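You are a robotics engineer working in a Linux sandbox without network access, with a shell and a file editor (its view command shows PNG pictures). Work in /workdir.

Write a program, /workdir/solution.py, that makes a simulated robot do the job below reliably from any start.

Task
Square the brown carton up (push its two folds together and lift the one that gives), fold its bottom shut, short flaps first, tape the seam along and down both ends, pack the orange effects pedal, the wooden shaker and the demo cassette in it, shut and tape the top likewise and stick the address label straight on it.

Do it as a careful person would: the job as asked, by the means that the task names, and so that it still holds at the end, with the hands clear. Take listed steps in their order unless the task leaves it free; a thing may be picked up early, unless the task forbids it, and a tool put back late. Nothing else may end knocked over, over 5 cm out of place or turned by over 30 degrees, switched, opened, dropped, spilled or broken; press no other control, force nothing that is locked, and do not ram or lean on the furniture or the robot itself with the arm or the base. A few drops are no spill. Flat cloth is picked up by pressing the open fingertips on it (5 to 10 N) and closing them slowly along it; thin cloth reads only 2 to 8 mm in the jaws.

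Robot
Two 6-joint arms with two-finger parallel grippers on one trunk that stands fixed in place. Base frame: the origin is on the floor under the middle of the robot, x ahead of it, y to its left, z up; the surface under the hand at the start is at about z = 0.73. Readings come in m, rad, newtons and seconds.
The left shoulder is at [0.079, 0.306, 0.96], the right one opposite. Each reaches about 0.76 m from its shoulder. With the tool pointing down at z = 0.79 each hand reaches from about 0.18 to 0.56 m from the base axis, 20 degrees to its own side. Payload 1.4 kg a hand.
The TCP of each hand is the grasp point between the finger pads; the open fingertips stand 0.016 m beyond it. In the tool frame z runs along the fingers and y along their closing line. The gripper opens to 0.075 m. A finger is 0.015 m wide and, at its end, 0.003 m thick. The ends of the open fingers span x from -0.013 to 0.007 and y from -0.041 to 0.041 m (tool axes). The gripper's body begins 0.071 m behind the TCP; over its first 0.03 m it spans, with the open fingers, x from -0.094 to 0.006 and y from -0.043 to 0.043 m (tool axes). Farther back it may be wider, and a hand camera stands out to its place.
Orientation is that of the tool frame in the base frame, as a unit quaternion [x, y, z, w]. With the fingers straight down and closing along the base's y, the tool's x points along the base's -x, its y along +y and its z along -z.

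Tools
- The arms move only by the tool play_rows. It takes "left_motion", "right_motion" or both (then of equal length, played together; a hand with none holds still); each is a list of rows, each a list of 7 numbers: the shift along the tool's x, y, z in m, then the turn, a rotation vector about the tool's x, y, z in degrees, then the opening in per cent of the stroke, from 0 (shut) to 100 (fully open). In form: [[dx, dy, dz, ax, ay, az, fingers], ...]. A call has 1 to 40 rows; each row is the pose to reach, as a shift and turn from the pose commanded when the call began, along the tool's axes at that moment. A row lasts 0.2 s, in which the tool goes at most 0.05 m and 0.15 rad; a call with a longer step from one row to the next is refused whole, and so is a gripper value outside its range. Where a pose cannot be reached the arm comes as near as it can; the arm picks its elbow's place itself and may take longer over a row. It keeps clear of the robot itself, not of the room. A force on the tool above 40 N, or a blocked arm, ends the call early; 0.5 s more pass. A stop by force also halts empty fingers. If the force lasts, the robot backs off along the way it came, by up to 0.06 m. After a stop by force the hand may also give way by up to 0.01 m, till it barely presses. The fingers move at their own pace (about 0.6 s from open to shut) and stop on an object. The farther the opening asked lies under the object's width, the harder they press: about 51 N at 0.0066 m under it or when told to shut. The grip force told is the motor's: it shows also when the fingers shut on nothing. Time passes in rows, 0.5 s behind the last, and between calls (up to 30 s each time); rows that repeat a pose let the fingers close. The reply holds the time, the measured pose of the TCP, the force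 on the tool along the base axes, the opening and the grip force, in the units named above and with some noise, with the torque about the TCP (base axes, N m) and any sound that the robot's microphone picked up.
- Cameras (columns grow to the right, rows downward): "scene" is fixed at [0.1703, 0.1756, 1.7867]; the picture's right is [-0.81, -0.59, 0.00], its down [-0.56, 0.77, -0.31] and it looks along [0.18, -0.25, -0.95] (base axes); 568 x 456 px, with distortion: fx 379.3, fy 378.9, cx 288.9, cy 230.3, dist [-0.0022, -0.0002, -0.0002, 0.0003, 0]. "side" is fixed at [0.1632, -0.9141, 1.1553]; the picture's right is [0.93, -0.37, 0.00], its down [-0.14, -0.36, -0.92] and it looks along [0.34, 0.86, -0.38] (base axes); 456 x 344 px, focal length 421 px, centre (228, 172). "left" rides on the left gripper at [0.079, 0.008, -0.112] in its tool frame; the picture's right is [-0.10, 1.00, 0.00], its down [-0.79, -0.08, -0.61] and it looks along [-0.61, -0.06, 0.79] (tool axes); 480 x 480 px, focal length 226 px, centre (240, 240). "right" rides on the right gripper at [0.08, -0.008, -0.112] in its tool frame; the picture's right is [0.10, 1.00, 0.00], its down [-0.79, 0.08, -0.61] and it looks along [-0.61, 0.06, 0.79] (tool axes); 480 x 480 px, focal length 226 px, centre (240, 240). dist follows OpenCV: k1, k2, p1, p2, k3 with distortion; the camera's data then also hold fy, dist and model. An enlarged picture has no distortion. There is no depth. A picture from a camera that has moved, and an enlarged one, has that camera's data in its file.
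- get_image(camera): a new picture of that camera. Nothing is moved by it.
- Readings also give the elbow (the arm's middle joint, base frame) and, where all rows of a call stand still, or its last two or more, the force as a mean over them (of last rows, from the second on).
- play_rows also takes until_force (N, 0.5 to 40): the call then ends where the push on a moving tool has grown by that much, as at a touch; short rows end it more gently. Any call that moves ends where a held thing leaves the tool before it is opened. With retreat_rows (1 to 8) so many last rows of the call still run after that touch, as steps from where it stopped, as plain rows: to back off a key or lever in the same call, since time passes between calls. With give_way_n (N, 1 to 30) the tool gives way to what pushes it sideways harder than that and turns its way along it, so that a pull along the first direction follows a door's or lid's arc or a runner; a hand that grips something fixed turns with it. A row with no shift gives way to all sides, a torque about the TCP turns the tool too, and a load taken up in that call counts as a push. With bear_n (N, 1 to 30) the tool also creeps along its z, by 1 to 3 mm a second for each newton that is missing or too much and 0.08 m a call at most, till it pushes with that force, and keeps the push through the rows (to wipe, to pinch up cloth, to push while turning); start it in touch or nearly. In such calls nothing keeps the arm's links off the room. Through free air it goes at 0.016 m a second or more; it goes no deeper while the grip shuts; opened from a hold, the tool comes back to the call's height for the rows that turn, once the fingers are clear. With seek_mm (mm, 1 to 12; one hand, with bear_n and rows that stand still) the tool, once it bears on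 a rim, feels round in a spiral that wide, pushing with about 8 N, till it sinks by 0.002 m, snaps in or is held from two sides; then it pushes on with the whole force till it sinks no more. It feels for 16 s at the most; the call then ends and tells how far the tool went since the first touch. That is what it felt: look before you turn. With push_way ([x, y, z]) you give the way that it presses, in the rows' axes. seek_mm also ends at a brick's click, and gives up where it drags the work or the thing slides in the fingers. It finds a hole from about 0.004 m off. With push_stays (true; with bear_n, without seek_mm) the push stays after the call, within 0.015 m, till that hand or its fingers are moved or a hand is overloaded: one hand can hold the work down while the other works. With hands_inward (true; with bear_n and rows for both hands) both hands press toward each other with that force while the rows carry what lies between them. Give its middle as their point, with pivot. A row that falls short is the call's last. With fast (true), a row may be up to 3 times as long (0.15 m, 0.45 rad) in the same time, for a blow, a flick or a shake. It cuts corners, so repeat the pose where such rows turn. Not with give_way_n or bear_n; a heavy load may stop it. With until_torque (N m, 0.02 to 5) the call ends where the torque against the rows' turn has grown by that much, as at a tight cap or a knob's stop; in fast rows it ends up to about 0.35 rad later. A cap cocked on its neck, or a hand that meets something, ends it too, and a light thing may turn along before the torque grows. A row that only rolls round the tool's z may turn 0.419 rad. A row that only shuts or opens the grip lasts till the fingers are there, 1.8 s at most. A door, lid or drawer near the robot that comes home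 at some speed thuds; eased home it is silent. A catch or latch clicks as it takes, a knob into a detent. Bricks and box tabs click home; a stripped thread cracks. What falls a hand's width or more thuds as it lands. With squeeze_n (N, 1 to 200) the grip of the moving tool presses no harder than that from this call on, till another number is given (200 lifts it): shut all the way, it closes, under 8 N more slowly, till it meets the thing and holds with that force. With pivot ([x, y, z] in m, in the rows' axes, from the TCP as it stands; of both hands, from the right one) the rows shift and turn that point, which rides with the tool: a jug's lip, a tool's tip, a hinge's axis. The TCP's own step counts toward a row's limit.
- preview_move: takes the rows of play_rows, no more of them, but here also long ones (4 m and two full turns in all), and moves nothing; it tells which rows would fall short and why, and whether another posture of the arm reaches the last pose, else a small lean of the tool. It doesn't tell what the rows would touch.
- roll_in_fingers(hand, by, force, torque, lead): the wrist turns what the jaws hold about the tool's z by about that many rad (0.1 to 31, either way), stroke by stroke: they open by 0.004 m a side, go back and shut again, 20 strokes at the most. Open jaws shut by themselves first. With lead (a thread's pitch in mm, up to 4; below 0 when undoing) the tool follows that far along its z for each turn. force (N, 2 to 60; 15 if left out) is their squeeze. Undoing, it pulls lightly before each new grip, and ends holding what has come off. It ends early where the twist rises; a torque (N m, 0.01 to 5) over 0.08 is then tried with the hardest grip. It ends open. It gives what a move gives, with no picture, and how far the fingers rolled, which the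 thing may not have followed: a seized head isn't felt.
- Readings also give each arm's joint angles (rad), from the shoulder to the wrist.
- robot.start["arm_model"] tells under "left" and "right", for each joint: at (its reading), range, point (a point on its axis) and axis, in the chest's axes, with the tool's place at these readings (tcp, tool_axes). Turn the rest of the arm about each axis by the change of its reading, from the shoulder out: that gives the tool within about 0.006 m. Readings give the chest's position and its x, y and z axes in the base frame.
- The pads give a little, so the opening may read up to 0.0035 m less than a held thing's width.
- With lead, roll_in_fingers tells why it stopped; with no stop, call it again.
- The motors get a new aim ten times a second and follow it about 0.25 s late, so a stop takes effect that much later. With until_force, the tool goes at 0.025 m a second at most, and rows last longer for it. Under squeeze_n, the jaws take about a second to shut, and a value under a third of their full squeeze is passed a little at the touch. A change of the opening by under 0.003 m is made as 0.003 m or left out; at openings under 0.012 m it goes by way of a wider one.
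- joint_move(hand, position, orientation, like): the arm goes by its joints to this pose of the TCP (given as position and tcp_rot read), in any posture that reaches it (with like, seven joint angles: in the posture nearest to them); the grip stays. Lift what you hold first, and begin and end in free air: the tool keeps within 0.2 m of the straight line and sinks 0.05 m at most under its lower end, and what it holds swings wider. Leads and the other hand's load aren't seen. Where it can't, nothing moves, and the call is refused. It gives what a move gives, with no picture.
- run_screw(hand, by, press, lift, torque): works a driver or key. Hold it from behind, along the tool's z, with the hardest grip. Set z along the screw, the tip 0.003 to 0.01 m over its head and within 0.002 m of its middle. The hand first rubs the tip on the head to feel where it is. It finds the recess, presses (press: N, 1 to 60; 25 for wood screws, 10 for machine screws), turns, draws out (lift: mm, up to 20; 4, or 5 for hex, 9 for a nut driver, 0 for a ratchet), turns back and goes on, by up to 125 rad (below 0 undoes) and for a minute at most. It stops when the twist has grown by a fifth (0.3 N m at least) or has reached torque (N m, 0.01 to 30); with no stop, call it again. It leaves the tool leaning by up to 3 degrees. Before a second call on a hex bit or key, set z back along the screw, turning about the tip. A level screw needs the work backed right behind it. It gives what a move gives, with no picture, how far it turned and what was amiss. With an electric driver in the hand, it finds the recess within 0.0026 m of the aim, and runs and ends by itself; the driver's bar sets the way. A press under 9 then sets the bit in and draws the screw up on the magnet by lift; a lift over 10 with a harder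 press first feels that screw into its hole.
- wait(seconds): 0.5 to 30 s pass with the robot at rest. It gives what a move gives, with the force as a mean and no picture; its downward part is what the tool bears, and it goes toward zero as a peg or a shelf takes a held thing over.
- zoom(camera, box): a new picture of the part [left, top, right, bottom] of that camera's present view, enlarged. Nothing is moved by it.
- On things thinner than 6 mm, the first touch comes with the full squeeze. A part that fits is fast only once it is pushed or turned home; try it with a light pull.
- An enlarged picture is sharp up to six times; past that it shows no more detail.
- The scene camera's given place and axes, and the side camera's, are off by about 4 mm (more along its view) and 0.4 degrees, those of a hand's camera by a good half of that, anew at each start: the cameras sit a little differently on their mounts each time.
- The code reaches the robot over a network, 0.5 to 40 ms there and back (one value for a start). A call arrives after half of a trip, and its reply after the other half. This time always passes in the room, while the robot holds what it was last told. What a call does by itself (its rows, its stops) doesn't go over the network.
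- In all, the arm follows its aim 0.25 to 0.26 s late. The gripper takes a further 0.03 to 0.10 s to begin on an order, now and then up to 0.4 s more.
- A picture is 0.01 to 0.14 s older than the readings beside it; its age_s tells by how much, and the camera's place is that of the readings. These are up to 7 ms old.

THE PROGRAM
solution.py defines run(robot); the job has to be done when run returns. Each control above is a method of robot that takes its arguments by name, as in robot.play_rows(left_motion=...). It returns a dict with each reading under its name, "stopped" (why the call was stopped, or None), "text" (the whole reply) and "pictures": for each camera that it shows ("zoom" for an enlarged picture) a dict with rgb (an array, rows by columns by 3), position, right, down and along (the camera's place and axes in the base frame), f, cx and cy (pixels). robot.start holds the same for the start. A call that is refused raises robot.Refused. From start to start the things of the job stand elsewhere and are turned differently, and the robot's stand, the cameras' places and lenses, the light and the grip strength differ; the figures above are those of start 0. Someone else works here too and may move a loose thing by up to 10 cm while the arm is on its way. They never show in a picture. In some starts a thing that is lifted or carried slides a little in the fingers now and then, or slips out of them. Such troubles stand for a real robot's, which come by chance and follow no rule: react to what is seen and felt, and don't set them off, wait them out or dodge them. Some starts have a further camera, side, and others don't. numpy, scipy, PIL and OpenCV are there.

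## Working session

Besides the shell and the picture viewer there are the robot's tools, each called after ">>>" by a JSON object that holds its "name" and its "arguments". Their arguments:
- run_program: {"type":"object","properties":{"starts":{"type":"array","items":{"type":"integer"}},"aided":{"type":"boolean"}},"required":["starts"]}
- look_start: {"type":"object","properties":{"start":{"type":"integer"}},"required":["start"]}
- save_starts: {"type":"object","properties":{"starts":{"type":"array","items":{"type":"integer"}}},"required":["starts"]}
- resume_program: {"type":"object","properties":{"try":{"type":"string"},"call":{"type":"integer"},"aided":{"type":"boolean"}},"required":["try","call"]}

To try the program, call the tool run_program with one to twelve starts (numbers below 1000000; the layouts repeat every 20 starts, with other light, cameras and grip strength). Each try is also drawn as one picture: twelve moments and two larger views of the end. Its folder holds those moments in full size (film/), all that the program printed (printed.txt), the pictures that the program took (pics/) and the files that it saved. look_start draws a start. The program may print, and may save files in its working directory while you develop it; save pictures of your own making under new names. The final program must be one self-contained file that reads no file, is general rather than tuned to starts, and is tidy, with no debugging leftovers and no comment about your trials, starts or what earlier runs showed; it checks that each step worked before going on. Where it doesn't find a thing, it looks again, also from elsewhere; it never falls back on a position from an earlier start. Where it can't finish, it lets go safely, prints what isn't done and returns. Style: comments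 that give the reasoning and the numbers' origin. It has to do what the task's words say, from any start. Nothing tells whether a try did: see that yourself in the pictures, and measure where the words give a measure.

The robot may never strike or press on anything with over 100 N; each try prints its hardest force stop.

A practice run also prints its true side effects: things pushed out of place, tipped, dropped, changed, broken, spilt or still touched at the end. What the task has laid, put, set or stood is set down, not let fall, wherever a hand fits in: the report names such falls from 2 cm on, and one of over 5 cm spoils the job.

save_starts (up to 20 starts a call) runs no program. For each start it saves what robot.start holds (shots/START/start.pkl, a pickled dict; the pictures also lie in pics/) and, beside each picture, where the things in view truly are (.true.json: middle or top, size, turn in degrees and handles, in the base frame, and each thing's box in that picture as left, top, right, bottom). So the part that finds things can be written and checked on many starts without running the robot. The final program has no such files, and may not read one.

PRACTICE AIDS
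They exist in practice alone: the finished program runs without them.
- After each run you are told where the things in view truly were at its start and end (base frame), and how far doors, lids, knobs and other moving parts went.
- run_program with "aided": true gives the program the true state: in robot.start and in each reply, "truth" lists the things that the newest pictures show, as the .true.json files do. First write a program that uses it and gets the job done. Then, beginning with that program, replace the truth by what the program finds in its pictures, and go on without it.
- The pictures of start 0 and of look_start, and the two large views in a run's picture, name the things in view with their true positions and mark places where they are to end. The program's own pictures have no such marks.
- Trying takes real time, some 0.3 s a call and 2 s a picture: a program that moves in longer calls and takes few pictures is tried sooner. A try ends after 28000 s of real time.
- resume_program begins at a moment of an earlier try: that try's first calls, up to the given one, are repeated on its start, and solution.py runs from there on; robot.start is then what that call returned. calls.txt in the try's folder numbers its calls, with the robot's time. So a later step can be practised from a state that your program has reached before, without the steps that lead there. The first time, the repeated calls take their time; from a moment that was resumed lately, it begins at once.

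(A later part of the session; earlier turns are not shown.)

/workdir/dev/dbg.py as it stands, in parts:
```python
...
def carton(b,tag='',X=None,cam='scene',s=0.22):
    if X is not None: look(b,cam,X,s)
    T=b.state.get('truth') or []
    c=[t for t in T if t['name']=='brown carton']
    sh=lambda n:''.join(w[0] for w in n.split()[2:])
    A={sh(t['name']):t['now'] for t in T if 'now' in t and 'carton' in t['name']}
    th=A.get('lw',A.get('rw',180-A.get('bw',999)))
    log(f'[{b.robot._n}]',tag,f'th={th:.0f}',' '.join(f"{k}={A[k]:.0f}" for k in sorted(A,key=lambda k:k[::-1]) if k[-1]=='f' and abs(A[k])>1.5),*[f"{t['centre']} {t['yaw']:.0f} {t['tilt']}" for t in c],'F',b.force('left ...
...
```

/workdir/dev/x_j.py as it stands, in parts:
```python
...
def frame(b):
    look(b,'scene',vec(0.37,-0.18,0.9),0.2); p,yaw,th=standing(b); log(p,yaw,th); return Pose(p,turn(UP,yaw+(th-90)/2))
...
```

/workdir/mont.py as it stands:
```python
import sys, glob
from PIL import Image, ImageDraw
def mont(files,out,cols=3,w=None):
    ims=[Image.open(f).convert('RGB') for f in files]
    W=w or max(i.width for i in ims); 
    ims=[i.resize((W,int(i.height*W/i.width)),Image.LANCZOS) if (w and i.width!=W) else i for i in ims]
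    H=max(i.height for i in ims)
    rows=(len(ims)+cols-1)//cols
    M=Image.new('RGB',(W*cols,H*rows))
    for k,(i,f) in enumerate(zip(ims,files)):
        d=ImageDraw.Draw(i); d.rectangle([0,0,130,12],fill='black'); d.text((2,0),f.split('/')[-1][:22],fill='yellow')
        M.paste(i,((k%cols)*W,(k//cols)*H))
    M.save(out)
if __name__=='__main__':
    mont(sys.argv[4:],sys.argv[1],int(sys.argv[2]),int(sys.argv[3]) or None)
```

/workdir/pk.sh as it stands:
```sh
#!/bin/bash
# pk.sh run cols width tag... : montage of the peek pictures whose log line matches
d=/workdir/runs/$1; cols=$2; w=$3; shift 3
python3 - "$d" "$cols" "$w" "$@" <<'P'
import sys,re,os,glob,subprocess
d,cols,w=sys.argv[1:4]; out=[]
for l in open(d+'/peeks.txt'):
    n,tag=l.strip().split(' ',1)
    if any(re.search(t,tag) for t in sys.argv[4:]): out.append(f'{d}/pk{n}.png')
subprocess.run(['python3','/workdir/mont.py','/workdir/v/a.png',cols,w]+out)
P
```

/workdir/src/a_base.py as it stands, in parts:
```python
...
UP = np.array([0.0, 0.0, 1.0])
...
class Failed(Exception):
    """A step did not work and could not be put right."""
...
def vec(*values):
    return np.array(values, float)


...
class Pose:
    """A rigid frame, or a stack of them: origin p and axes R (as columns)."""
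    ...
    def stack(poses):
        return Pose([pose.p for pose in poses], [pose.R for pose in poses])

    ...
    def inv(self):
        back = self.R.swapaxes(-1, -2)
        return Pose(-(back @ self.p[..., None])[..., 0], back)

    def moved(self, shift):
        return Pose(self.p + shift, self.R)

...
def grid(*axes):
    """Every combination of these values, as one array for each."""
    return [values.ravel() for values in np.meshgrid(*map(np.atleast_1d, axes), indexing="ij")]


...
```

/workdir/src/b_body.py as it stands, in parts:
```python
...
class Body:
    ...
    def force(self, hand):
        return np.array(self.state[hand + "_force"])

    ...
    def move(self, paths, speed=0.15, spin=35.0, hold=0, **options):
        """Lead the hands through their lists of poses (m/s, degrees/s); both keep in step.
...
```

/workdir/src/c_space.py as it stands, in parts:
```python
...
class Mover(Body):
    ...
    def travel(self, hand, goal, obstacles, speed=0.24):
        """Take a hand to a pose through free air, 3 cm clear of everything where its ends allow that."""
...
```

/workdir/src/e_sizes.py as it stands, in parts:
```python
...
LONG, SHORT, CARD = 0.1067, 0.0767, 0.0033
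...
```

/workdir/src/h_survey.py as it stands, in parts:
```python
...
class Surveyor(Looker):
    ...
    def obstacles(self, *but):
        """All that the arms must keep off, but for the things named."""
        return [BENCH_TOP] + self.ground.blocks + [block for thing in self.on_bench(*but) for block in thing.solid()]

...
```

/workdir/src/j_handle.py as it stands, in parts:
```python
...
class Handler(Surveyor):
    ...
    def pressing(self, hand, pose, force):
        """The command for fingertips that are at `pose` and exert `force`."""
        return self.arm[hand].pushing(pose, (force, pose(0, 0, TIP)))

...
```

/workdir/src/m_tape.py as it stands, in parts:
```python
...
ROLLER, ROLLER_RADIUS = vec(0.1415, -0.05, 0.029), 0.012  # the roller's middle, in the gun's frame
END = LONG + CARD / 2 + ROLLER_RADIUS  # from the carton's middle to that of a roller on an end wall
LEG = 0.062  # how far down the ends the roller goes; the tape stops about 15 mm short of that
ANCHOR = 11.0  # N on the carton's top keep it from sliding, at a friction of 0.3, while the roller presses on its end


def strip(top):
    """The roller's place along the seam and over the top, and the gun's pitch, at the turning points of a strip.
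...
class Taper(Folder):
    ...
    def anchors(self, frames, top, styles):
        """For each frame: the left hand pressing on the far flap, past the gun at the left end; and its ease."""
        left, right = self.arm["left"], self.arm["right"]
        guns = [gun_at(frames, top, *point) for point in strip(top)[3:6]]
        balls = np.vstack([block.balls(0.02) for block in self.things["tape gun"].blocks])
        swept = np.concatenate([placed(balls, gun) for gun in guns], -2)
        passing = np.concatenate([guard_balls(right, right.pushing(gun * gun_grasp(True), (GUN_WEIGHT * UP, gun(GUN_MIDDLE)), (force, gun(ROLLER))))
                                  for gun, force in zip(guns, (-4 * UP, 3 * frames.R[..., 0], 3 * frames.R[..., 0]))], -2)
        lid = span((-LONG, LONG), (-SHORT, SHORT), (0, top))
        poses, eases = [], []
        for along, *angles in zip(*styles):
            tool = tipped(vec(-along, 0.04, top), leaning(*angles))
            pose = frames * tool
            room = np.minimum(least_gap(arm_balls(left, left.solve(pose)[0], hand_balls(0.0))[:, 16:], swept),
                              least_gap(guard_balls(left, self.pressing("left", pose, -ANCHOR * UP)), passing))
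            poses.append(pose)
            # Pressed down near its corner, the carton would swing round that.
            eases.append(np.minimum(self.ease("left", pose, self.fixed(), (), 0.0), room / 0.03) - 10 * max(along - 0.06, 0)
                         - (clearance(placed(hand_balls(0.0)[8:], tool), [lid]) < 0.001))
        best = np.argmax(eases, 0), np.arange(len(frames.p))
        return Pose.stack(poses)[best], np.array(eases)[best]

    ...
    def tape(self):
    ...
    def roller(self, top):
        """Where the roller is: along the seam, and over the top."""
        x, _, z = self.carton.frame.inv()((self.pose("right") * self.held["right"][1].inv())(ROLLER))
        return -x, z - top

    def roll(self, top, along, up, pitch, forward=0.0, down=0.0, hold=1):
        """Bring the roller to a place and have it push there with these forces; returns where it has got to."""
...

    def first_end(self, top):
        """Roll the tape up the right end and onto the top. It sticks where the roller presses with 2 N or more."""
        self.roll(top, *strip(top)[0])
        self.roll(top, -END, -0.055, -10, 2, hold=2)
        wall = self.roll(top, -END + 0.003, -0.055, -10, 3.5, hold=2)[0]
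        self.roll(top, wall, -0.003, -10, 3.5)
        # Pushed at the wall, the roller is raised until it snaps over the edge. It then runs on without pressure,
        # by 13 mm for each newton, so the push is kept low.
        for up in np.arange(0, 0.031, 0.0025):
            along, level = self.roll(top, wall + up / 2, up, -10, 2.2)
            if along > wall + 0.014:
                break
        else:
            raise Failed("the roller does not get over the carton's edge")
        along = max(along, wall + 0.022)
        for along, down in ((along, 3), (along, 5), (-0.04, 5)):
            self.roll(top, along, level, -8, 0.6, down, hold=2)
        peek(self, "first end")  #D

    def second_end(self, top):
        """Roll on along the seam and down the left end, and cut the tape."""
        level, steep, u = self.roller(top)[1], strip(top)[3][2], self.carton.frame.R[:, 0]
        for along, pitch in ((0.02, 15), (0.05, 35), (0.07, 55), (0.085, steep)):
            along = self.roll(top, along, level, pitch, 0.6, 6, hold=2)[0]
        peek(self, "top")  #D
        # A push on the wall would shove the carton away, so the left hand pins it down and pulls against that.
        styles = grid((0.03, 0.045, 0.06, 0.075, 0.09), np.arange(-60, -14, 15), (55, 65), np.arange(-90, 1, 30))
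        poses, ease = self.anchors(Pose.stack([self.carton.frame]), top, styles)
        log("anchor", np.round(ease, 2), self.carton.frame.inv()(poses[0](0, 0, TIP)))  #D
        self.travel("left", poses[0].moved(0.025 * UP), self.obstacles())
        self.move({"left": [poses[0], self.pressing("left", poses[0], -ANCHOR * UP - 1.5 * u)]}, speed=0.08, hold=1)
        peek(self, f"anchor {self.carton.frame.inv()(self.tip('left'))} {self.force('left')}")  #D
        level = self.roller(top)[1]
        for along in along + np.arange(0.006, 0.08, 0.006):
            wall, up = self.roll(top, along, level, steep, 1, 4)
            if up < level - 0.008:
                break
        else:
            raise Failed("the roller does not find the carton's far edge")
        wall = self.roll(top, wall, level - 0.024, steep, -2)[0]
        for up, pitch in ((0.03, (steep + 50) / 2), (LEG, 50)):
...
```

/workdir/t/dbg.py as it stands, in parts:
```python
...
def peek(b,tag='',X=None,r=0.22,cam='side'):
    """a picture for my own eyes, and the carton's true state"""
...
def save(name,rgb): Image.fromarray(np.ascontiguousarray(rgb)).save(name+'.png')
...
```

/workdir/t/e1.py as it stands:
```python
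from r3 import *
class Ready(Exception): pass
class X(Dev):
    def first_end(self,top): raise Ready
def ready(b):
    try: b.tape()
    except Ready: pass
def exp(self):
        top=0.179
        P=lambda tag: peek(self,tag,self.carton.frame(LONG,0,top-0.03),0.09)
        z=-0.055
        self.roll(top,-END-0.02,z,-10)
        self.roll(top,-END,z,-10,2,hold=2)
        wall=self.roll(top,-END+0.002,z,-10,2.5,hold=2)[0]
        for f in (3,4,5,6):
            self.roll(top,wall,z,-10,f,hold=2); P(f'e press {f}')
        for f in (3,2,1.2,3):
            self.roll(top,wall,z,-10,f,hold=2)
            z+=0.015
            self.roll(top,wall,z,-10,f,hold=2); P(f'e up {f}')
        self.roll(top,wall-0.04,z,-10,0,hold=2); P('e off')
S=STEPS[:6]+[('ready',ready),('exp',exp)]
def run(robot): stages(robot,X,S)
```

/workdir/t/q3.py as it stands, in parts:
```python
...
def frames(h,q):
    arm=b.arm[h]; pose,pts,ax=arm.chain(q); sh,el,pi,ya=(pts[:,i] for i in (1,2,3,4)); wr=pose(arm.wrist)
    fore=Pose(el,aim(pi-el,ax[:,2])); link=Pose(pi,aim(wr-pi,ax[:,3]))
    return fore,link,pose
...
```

```bash
cd /workdir; grep -v peek runs/081_start5/log.txt | cut -c1-110; ./pk.sh 081_start5 5 320 '^e '
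```

```text
resume /workdir/ck/388.90_1.2071_1.3008.pkl 388.90_1.2076_1.3013
[262 t=392] roll [-140.  -65.  -10.    0.    0.] [-142.   -2.  -67.] [-0. -1.  1.]
[263 t=394] roll [-120.  -65.  -10.    2.    0.] [-120.   -2.  -66.] [ 2. -1.  0.]
[264 t=395] roll [-118.  -65.  -10.    2.    0.] [-120.   -1.  -66.] [3. 1. 1.]
[265 t=396] roll [-120.  -65.  -10.    6.    0.] [-116.   -2.  -66.] [6. 0. 2.]
[266 t=398] roll [-120.  -49.  -10.    6.    0.] [-115.   -3.  -56.] [ 6.  0. -1.]
[([0.54, -0.327, 0.982], 129.0, 89)] [-0.89, -0.57, -0.03]
[268 t=399] roll [-120.  -49.  -10.    5.    0.] [-116.   -3.  -54.] [5. 1. 0.]
[269 t=401] roll [-120.  -33.  -10.    5.    0.] [-116.   -4.  -40.] [ 4. -1. -0.]
[([0.54, -0.327, 0.997], 131.0, 88)] [-0.73, -0.41, -0.01]
[271 t=402] roll [-120.  -33.  -10.    4.    0.] [-117.   -3.  -39.] [ 2. -1. -1.]
[272 t=404] roll [-120.  -17.  -10.    4.    0.] [-117.   -4.  -24.] [ 3. -0. -1.]
[([0.54, -0.327, 1.014], 132.0, 88)] [-0.55, -0.32, -0.02]
[274 t=405] roll [-120.  -17.  -10.    3.    0.] [-118.   -3.  -22.] [3. 1. 0.]
[275 t=407] roll [-120.   -1.  -10.    3.    0.] [-118.   -3.   -8.] [ 2.  0. -1.]
[([0.54, -0.327, 1.029], 130.0, 88)] [-0.44, -0.22, -0.02]
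[277 t=410] roll [-160.   -1.  -10.    0.    0.] [-157.   -1.   -1.] [-1. -1. -0.]
MARK exp call 279 t=411 real 29
```

View /workdir/v/a.png

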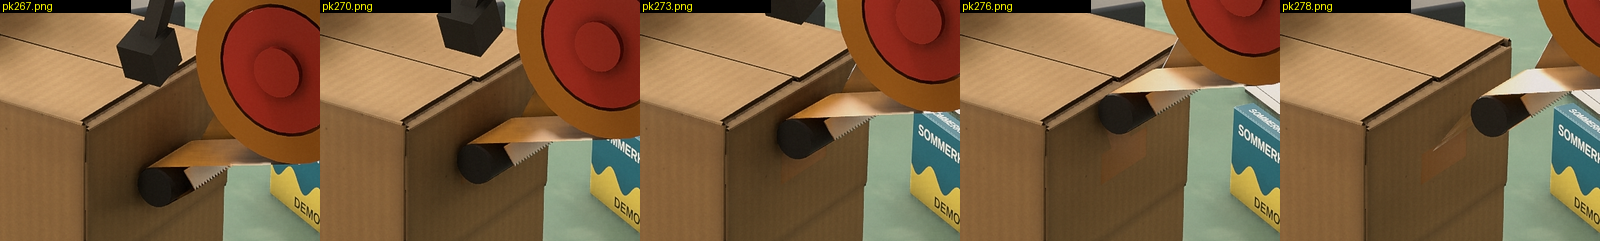

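```bash
cd /workdir; python3 -c "
from PIL import Image
import numpy as np
ims=[]
for n in (273,276,278):
    im=np.array(Image.open(f'runs/081_start5/pk{n}.png').convert('RGB')).astype(float)
    c=im[60:340,100:400]
    c=np.clip((c-20)*2.2,0,255).astype('uint8')
    ims.append(np.array(Image.fromarray(c).resize((530,495),Image.BICUBIC)))
Image.fromarray(np.hstack(ims)).save('v/a.png')"
```

```text
(no output)
```

View /workdir/v/a.png

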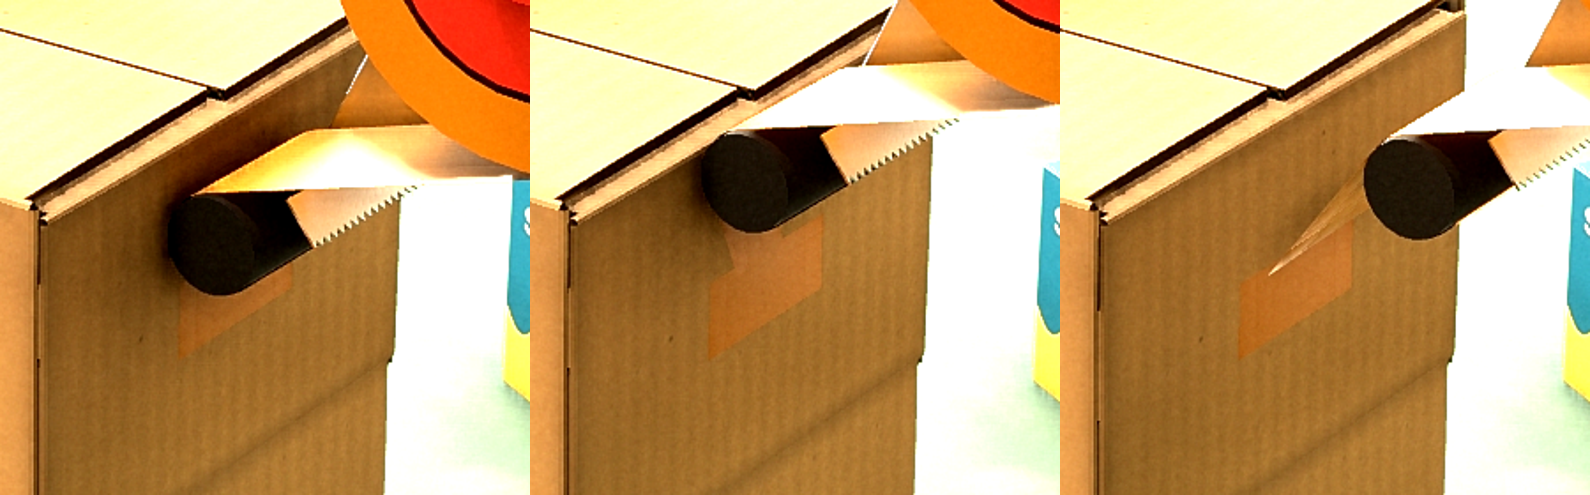

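```bash
cd /workdir
python3 - <<'E'
import re
s=open('src/m_tape.py').read()
s=s.replace("""ANCHOR = 11.0  # N on the carton's top keep it from sliding, at a friction of 0.3, while the roller presses on its end
""","""STICK = 6.0  # N on the roller: the tape sticks where it is rolled on with about 4, and the joints' friction takes up to 2
ANCHOR = 13.0  # N on the carton's top keep it from sliding under that, at a friction of 0.3 both above and below
""")
s=s.replace("(-4 * UP, 3 * frames.R[..., 0], 3 * frames.R[..., 0])","(-STICK * UP, STICK * frames.R[..., 0], STICK * frames.R[..., 0])")
a=s.index("    def first_end"); 
s=s[:a]+'''    def first_end(self, top):
        """Roll the tape up the right end and onto the top."""
        self.roll(top, *strip(top)[0])
        wall = self.roll(top, -END + 0.002, -LEG, -10, 2.5, hold=2)[0]
        self.roll(top, wall, -LEG, -10, STICK)
        self.roll(top, wall, 0, -10, STICK)
        peek(self, "leg", self.carton.frame(LONG, 0, top - 0.03), 0.09)  #D
        # Under pressure the roller would snap over the edge and run on loose, so it is set down anew just behind it.
        self.roll(top, wall, 0.004, -10, 0, hold=0)
        for along in wall + vec(0.02, 0.025, 0.03):
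            self.roll(top, along - 0.008, 0.024, -10, hold=0)
            self.roll(top, along, 0.018, -10, hold=0)
            level = self.roll(top, along, ROLLER_RADIUS, -10, 0.1, STICK + 1)[1]
            if level > 0.003:
                break
        else:
            raise Failed("the roller does not stay on the carton's top")
        self.roll(top, -0.04, level, -8, 0.6, STICK + 1, hold=2)
        peek(self, "first end", self.carton.frame(LONG, 0, top - 0.03), 0.09)  #D

    def second_end(self, top):
        """Roll on along the seam and down the left end, and cut the tape."""
        level, steep, u = self.roller(top)[1], strip(top)[3][2], self.carton.frame.R[:, 0]
        for along, pitch in ((0.02, 15), (0.05, 35), (0.07, 55), (0.085, steep)):
            along, level = self.roll(top, along, level, pitch, 0.6, STICK + 1, hold=2)
        peek(self, "top")  #D
        # A push on the wall would shove the carton away, so the left hand pins it down and pulls against that.
        styles = grid((0.03, 0.045, 0.06, 0.075, 0.09), np.arange(-60, -14, 15), (55, 65), np.arange(-90, 1, 30))
        poses, ease = self.anchors(Pose.stack([self.carton.frame]), top, styles)
        log("anchor", np.round(ease, 2), self.carton.frame.inv()(poses[0](0, 0, TIP)))  #D
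        self.travel("left", poses[0].moved(0.025 * UP), self.obstacles())
        self.move({"left": [poses[0], self.pressing("left", poses[0], -ANCHOR * UP - 2.5 * u)]}, speed=0.08, hold=1)
        peek(self, f"anchor {self.carton.frame.inv()(self.tip('left'))} {self.force('left')}")  #D
        for along in along + np.arange(0.006, 0.08, 0.006):
            wall, up = self.roll(top, along, level, steep, 0.6, STICK if along < LONG else 4)
            if up < level - 0.008:
                break
        else:
            raise Failed("the roller does not find the carton's far edge")
        level -= ROLLER_RADIUS
        wall = self.roll(top, wall, level - 0.009, steep, -1.5)[0]
        for down, pitch in ((0.009, steep), (0.035, (steep + 50) / 2), (LEG, 50)):
            self.roll(top, wall, level - down, pitch, -STICK, 0.6)
        peek(self, f"second end {self.carton.frame.inv()(self.tip('left'))} {self.force('left')}")  #D
        wall, up = self.roller(top)
        for pitch in (42, 33):
            self.roll(top, wall, up, pitch, -3, hold=2)
        self.roll(top, wall + 0.035, up, 45)
        peek(self, "cut")  #D
'''
open('src/m_tape.py','w').write(s)
E
cat src/b_body.py src/f_look.py
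```

```text
from a_base import *

# Each hand's camera in its tool frame, from the robot's description.
CAMERA = {hand: Pose((0.0795, 0.008 * side, -0.112), aim(vec(-0.61, -0.06 * side, 0.79), vec(-0.1 * side, 1, 0)))
          for hand, side in zip(HANDS, (1, -1))}


class View:
    """A picture with its camera: maps between pixels and the base frame."""

    def __init__(self, data, correction=Pose()):
        self.rgb = np.ascontiguousarray(data["rgb"])
        self.size = vec(*self.rgb.shape[1::-1])
        self.given = Pose(data["position"], aim(data["along"], np.array(data["right"], float)))
        self.pose = correction * self.given
        self.f = vec(data["f"], data.get("fy", data["f"]))
        self.c = vec(data["cx"], data["cy"])
        self.dist = np.array(data.get("dist", np.zeros(5)), float)

    def pixel(self, points):
        d = (points - self.pose.p) @ self.pose.R
        xy = d[..., :2] / np.maximum(d[..., 2:], 1e-3)
        if self.dist.any():
            k1, k2, p1, p2, k3 = self.dist
            x, y = xy[..., 0], xy[..., 1]
            r2 = np.minimum(x * x + y * y, 1.5)
            radial = 1 + r2 * (k1 + r2 * (k2 + r2 * k3))
            xy = np.stack([x * radial + 2 * p1 * x * y + p2 * (r2 + 2 * x * x),
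                           y * radial + p1 * (r2 + 2 * y * y) + 2 * p2 * x * y], -1)
        return xy * self.f + self.c - 0.5

    def ray(self, pixels):
        xy = (np.asarray(pixels, float) + 0.5 - self.c) / self.f
        if self.dist.any():
            xy = cv2.undistortPoints(xy.reshape(-1, 1, 2), np.eye(3), self.dist).reshape(xy.shape)
        return np.concatenate([xy, np.ones_like(xy[..., :1])], -1) @ self.pose.R.T

    def hit(self, pixels, z):
        """Where the pixels' rays meet the level z."""
        d = self.ray(pixels)
        return self.pose.p + d * ((z - self.pose.p[2]) / d[..., 2:])


class Body:
    """The robot's controls in absolute, corrected poses. Keeps track of the commanded pose of each hand.

    `read` is each arm as its motors tell it, `arm` as it truly is; they are alike until the calibration.
    """

    def __init__(self, robot):
        self.robot = robot
        self.state = dict(robot.start)
        chest = Pose(self.state["chest position"], np.array(self.state["chest axes"]).T)
        self.read = {h: Kinematics(robot.start["arm_model"][h], chest) for h in HANDS}
        self.arm = dict(self.read)
        self.mounts = {camera: Pose() for camera in HANDS + ("scene",)}  # how each camera is off
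        self.cmd = {h: self.pose(h) for h in HANDS}
        self.grip = {h: 0.075 for h in HANDS}

    def call(self, name, **arguments):
        reply = getattr(self.robot, name)(**arguments)
        self.state.update(reply)
        return reply

    def joints(self, hand):
        return np.array(self.state[hand + "_joint angles"])[Kinematics.REAL]

    def correction(self, hand, q, mount=Pose()):
        """The motion from where the tool (or what is mounted on it) is read at these angles to where it is."""
        return self.arm[hand].chain(q)[0] * mount * self.read[hand].chain(q)[0].inv()

    def pose(self, hand):
        told = Pose(self.state[hand + "_position"], Rotation.from_quat(self.state[hand + "_tcp_rot"]).as_matrix())
        return self.correction(hand, self.joints(hand)) * told

    def force(self, hand):
        return np.array(self.state[hand + "_force"])

    def width(self, hand):
        return self.state[hand + "_grip_width"]

    def view(self, camera, data):
        mount = self.mounts[camera]
        return View(data, self.correction(camera, self.joints(camera), mount) if camera in HANDS else mount)

    def wait(self, seconds=0.5):
        self.call("wait", seconds=seconds)

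    def move(self, paths, speed=0.15, spin=35.0, hold=0, **options):
        """Lead the hands through their lists of poses (m/s, degrees/s); both keep in step.

        A number in a list is a new opening in m. Returns why the move was stopped, or None.
        """
        paths = {h: list(p) if isinstance(p, (list, tuple)) else [p] for h, p in paths.items()}
        now = {h: (self.cmd[h], self.grip[h]) for h in paths}
        rows = []
        for k in range(max(len(p) for p in paths.values())):
            goal, count = dict(now), 1
            for h, path in paths.items():
                if k < len(path) and isinstance(path[k], Pose):
                    goal[h] = (path[k], now[h][1])
                    far, angle = now[h][0].gap(path[k])
                    # A row lasts 0.2 s and may go 0.05 m and 0.15 rad, of which the correction may take a little.
                    count = max(count, int(np.ceil(max(far / min(0.2 * speed, 0.045),
                                                       angle / min(0.2 * spin * DEG, 0.135)) - 1e-6)))
                elif k < len(path):
                    goal[h] = (now[h][0], float(np.clip(path[k], 0, 0.075)))
            rows += [{h: (now[h][0].toward(goal[h][0], i / count), goal[h][1]) for h in paths}
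                     for i in range(1, count + 1)]
            now = goal
        rows += [now] * hold
        for first in range(0, len(rows), 40):
            stopped = self.play(rows[first:first + 40], options)
            if stopped:
                return stopped
        return None

    def glide(self, paths, **options):
        """A move that nothing should stop."""
        stopped = self.move(paths, **options)
        if stopped:
            raise (Slipped if "held thing" in stopped else Failed)(f"a move was stopped: {stopped}")

    def play(self, rows, options):
        motions = {}
        for h in rows[0]:
            poses = Pose.stack([self.cmd[h]] + [row[h][0] for row in rows])
            told = self.correction(h, self.arm[h].solve(poses)[0]).inv() * poses
            steps = told[0].inv() * told[1:]
            openings = [row[h][1] / 0.00075 for row in rows]
            motions[h + "_motion"] = np.column_stack([steps.p, rotvec(steps.R) / DEG, np.clip(openings, 0, 100)]).tolist()
        reply = self.call("play_rows", **motions, **options)
        stopped = reply["stopped"]
        found = re.search(r"row (\d+)", stopped or "")
        k = min(int(found.group(1)), len(rows)) - 1 if found else len(rows) - 1
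        for h in rows[0]:
            start, (end, self.grip[h]) = rows[k - 1][h][0] if k else self.cmd[h], rows[k][h]
            if stopped and "now the measured one" in reply["text"]:
                end = self.pose(h)
            elif stopped:
                # The command is left on the stopped row's line, as far along as the tool got.
                line = end.p - start.p
                share = (self.pose(h).p - start.p) @ line / max(line @ line, 1e-8)
                end = start.toward(end, float(np.clip(share, -3, 1)))
            self.cmd[h] = end
        return stopped
from e_sizes import *

EDGES = [(i, j) for i in range(8) for j in range(i) if np.abs(CUBE[i] - CUBE[j]).sum() == 2]


def sample(image, pixels):
    return ndimage.map_coordinates(image, pixels.T[::-1], order=1, mode="nearest")


def outline(view, boxes):
    """Points, 6 mm apart, on those edges of the boxes that make up their outline in this view."""
    points = np.vstack([np.linspace(box[i], box[j], int(np.linalg.norm(box[i] - box[j]) / 0.006) + 2)[1:-1]
                        for box in boxes for i, j in EDGES])
    pixels = view.pixel(points)
    seen = ((pixels > 3) & (pixels < view.size - 4)).all(1)
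    inside = cv2.erode(silhouette(view, boxes, 2), np.ones((3, 3), np.uint8))
    column, row = (2 * pixels[seen] + 0.5).round().astype(int).T
    return points[seen][inside[row, column] == 0]


def border_map(picture):
    """Each pixel's signed distance from the border between card and bench, and where that means something."""
    card, bench = (ndimage.binary_opening(picture.evidence(name) > 0) for name in ("card", "bench"))
    distance = ndimage.distance_transform_edt(~card) - ndimage.distance_transform_edt(~bench)
    known = ndimage.binary_erosion(ndimage.binary_closing(card | bench, iterations=2), iterations=3)
    return cv2.GaussianBlur(distance, (0, 0), 0.8), known.astype(float)


class Looker(Mover):
    """A body with eyes: takes pictures, gets out of their way and calibrates itself."""

    def __init__(self, robot):
        super().__init__(robot)
        self.lens = {camera: robot.start["pictures"][camera] for camera in self.mounts}
        self.first = {h: self.joints(h) for h in HANDS}
        self.tints = {}

    def expected(self, camera):
        """The view that a camera has just now (with an old picture in it)."""
        view = View(self.lens[camera], self.mounts[camera])
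        if camera in HANDS:
            view.pose = self.pose(camera) * self.mounts[camera] * CAMERA[camera]
        return view

    def shoot(self, camera, points=None):
        """A camera's picture as it comes; with `points`, of the part that holds them, enlarged."""
        if points is None:
            return self.call("get_image", camera=camera)["pictures"][camera]
        view = self.expected(camera)
        pixels = np.clip(view.pixel(points), 20, view.size - 20)
        box = np.r_[pixels.min(0) - 20, pixels.max(0) + 20]
        return self.call("zoom", camera=camera, box=box.tolist())["pictures"]["zoom"]

    def develop(self, camera, data):
        """A picture that was taken with the arms where they are now, ready for use."""
        view = self.view(camera, data)
        hulls = [block.corners() for block in self.trunk[:1]]
        for h in HANDS:
            parts = robot_hulls(self.arm[h], self.joints(h), self.width(h))
            hulls += parts[:3] if h == camera else parts
        ahead = [hull[(hull - view.pose.p) @ view.pose.R[:, 2] > 0.01] for hull in hulls]
        if camera not in self.tints:
            self.tints[camera] = bench_tint(view.rgb)
        return Picture(view, self.tints[camera], silhouette(view, [hull for hull in ahead if len(hull)]))

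    def look(self, camera="scene", points=None):
        return self.develop(camera, self.shoot(camera, points))

    def sight_lines(self, points):
        """The scene camera's lines of sight to these points, as an obstacle."""
        eye = self.expected("scene").pose.p
        along = np.arange(0, 0.62, 0.03)[:, None, None]
        return Cloud("view", sized((points + along * unit(eye - points)).reshape(-1, 3), 0.01))

    def park(self, hand, obstacles, points=None):
        """Draw a hand back beside its shoulder, where it hides the least of `points` from the scene camera."""
        arm, side = self.arm[hand], 1 if hand == "left" else -1
        poses = Pose.stack([by_tip(arm.base + r * heading(side * azimuth) + rise * UP,
                                   sin(lean) * heading(side * azimuth) - cos(lean) * UP, -heading(side * (azimuth + roll)))
                            for r, lean in ((0.17, 20), (0.22, 25), (0.27, 45), (0.33, 60)) for rise in (0.02, 0.07)
                            for azimuth in (0, 20, 40, 60, 80) for roll in (-45, 0, 45)])
        q = arm.solve(poses)[0]
        score = np.minimum(self.ease(hand, poses, list(obstacles) + [self.other(hand)]), 0.8)
        score -= 0.03 * np.linalg.norm(q - self.joints(hand), axis=1)
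        if points is not None:
            score += 10 * np.minimum(clearance(arm_balls(arm, q, self.carried(hand)), [self.sight_lines(points)]), 0.02)
        self.travel(hand, poses[int(score.argmax())], obstacles)

    def clear_view(self, points, obstacles, hands=HANDS):
        """Park the hands that stand between the scene camera and these points."""
        for h in hands:
            if clearance(arm_balls(self.arm[h], self.joints(h), self.carried(h)), [self.sight_lines(points)]) < 0.01:
                self.park(h, obstacles, points)

    def viewpoints(self, hand, point, obstacles, count):
        """Poses that show a point to the hand's camera, with the joints' angles as unlike as can be."""
        axes = orientations(80)
        camera = Pose(R=axes) * CAMERA[hand]
        # The fingers cover the lower part of the picture, so the point goes a little above its middle.
        line = unit(camera.R[..., 2] - 0.3 * camera.R[..., 1])
        poses = Pose(np.vstack([point - far * line - camera.p for far in (0.25, 0.33)]), np.vstack([axes, axes]))
        poses = poses[np.tile(camera.R[:, 2, 2], 2) < -0.5]
        ease = self.ease(hand, poses, list(obstacles) + [self.other(hand)], (), 0.0)
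        poses = poses[ease >= min(0.6, np.sort(ease)[-count])]
        q = self.arm[hand].solve(poses)[0]
        chosen = [0]
        for _ in range(count):
            unlike = np.linalg.norm((q[:, None] - q[chosen]) * vec(2, 1, 1, 1, 1, 0.7), axis=-1).min(1)
            chosen.append(int(unlike.argmax()))
        return [poses[i] for i in sorted(chosen[1:], key=lambda i: q[i, 5])]

    def calibrate(self, place, shots):
        """Find the errors of both arms and the three cameras from (camera, joints, picture) of the flat carton.

        The flat carton is a target of known size that lies on the bench, roughly at `place` (x, y, degrees).
        Returns its exact place and the share of its outline that then fits within 1.5 pixels.
        """
        # Likely errors: six joint zeros and the base's shift and turn for each arm, each camera's mount, the carton.
        arm_mean = np.r_[vec(0, 0.6, 0, 0, 0, 0) * DEG, 0, 0, 0, 0, -0.9 * DEG, 0]
        arm_spread = np.r_[vec(0.5, 0.4, 0.4, 2.2, 2, 3) * DEG, [0.012] * 3, [0.3 * DEG] * 3]
        mean = np.r_[arm_mean, arm_mean, np.zeros(18), place]
        spread = np.r_[arm_spread, arm_spread, np.tile([0.0025] * 3 + [0.25 * DEG] * 3, 2),
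                       0.004, 0.004, 0.008, [0.4 * DEG] * 3, 0.03, 0.03, 3]
        angles = {h: np.array([self.first[h]] + [q for camera, q, _ in shots if camera == h]) for h in HANDS}
        told = {h: self.read[h].chain(angles[h])[0] for h in HANDS}
        maps = [border_map(picture) for _, _, picture in shots]

        def apply(x):
            """Take these errors as true; returns the carton's frame and the tools' errors at the start."""
            p = mean + spread * x
            self.mounts["scene"] = slight(p[36:42], np.array(self.lens["scene"]["position"]))
            corrections, off = {"scene": itertools.repeat(self.mounts["scene"])}, []
            for k, h in enumerate(HANDS):
                self.arm[h] = self.read[h].corrected(p[12 * k:12 * k + 12])
                self.mounts[h] = slight(p[24 + 6 * k:30 + 6 * k], CAMERA[h].p)
                true = self.arm[h].chain(angles[h])[0]
                moved = true * self.mounts[h] * told[h].inv()
                corrections[h] = iter([moved[i] for i in range(1, len(moved.p))])
                off.append(true.p[0] - told[h].p[0])
            for camera, _, picture in shots:
                picture.view.pose = next(corrections[camera]) * picture.view.given
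            return flat_pose(*p[42:]), np.concatenate(off)

        def misses(x):
            frame, off = apply(x)
            gaps = [sample(distance, picture.view.pixel(frame(points)))
                    for (_, _, picture), (distance, _), points in zip(shots, maps, outlines)]
            return np.concatenate(gaps), off

        def residuals(x):
            gaps, off = misses(x)
            # Far misses count little. Neighbouring points err alike, so about ten of them make one measurement.
            # The robot's readings are true within 2 mm in the pose that it starts in.
            return np.r_[np.sign(gaps) * np.sqrt(np.log1p((gaps / scale) ** 2) / 3), x, off / 0.002]

        x = np.zeros(len(mean))
        for scale in (16, 8, 4, 2, 1, 1):
            frame = apply(x)[0]
            outlines = []
            for (_, _, picture), (_, known) in zip(shots, maps):
                points = outline(picture.view, [frame(box) for box in FLAT])
                outlines.append(frame.inv()(points[sample(known, picture.view.pixel(points)) > 0.9]))
            x = optimize.least_squares(residuals, x, diff_step=None, max_nfev=8, ftol=1e-3).x
        return (mean + spread * x)[42:], float(np.mean(np.abs(misses(x)[0]) < 1.5))
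```

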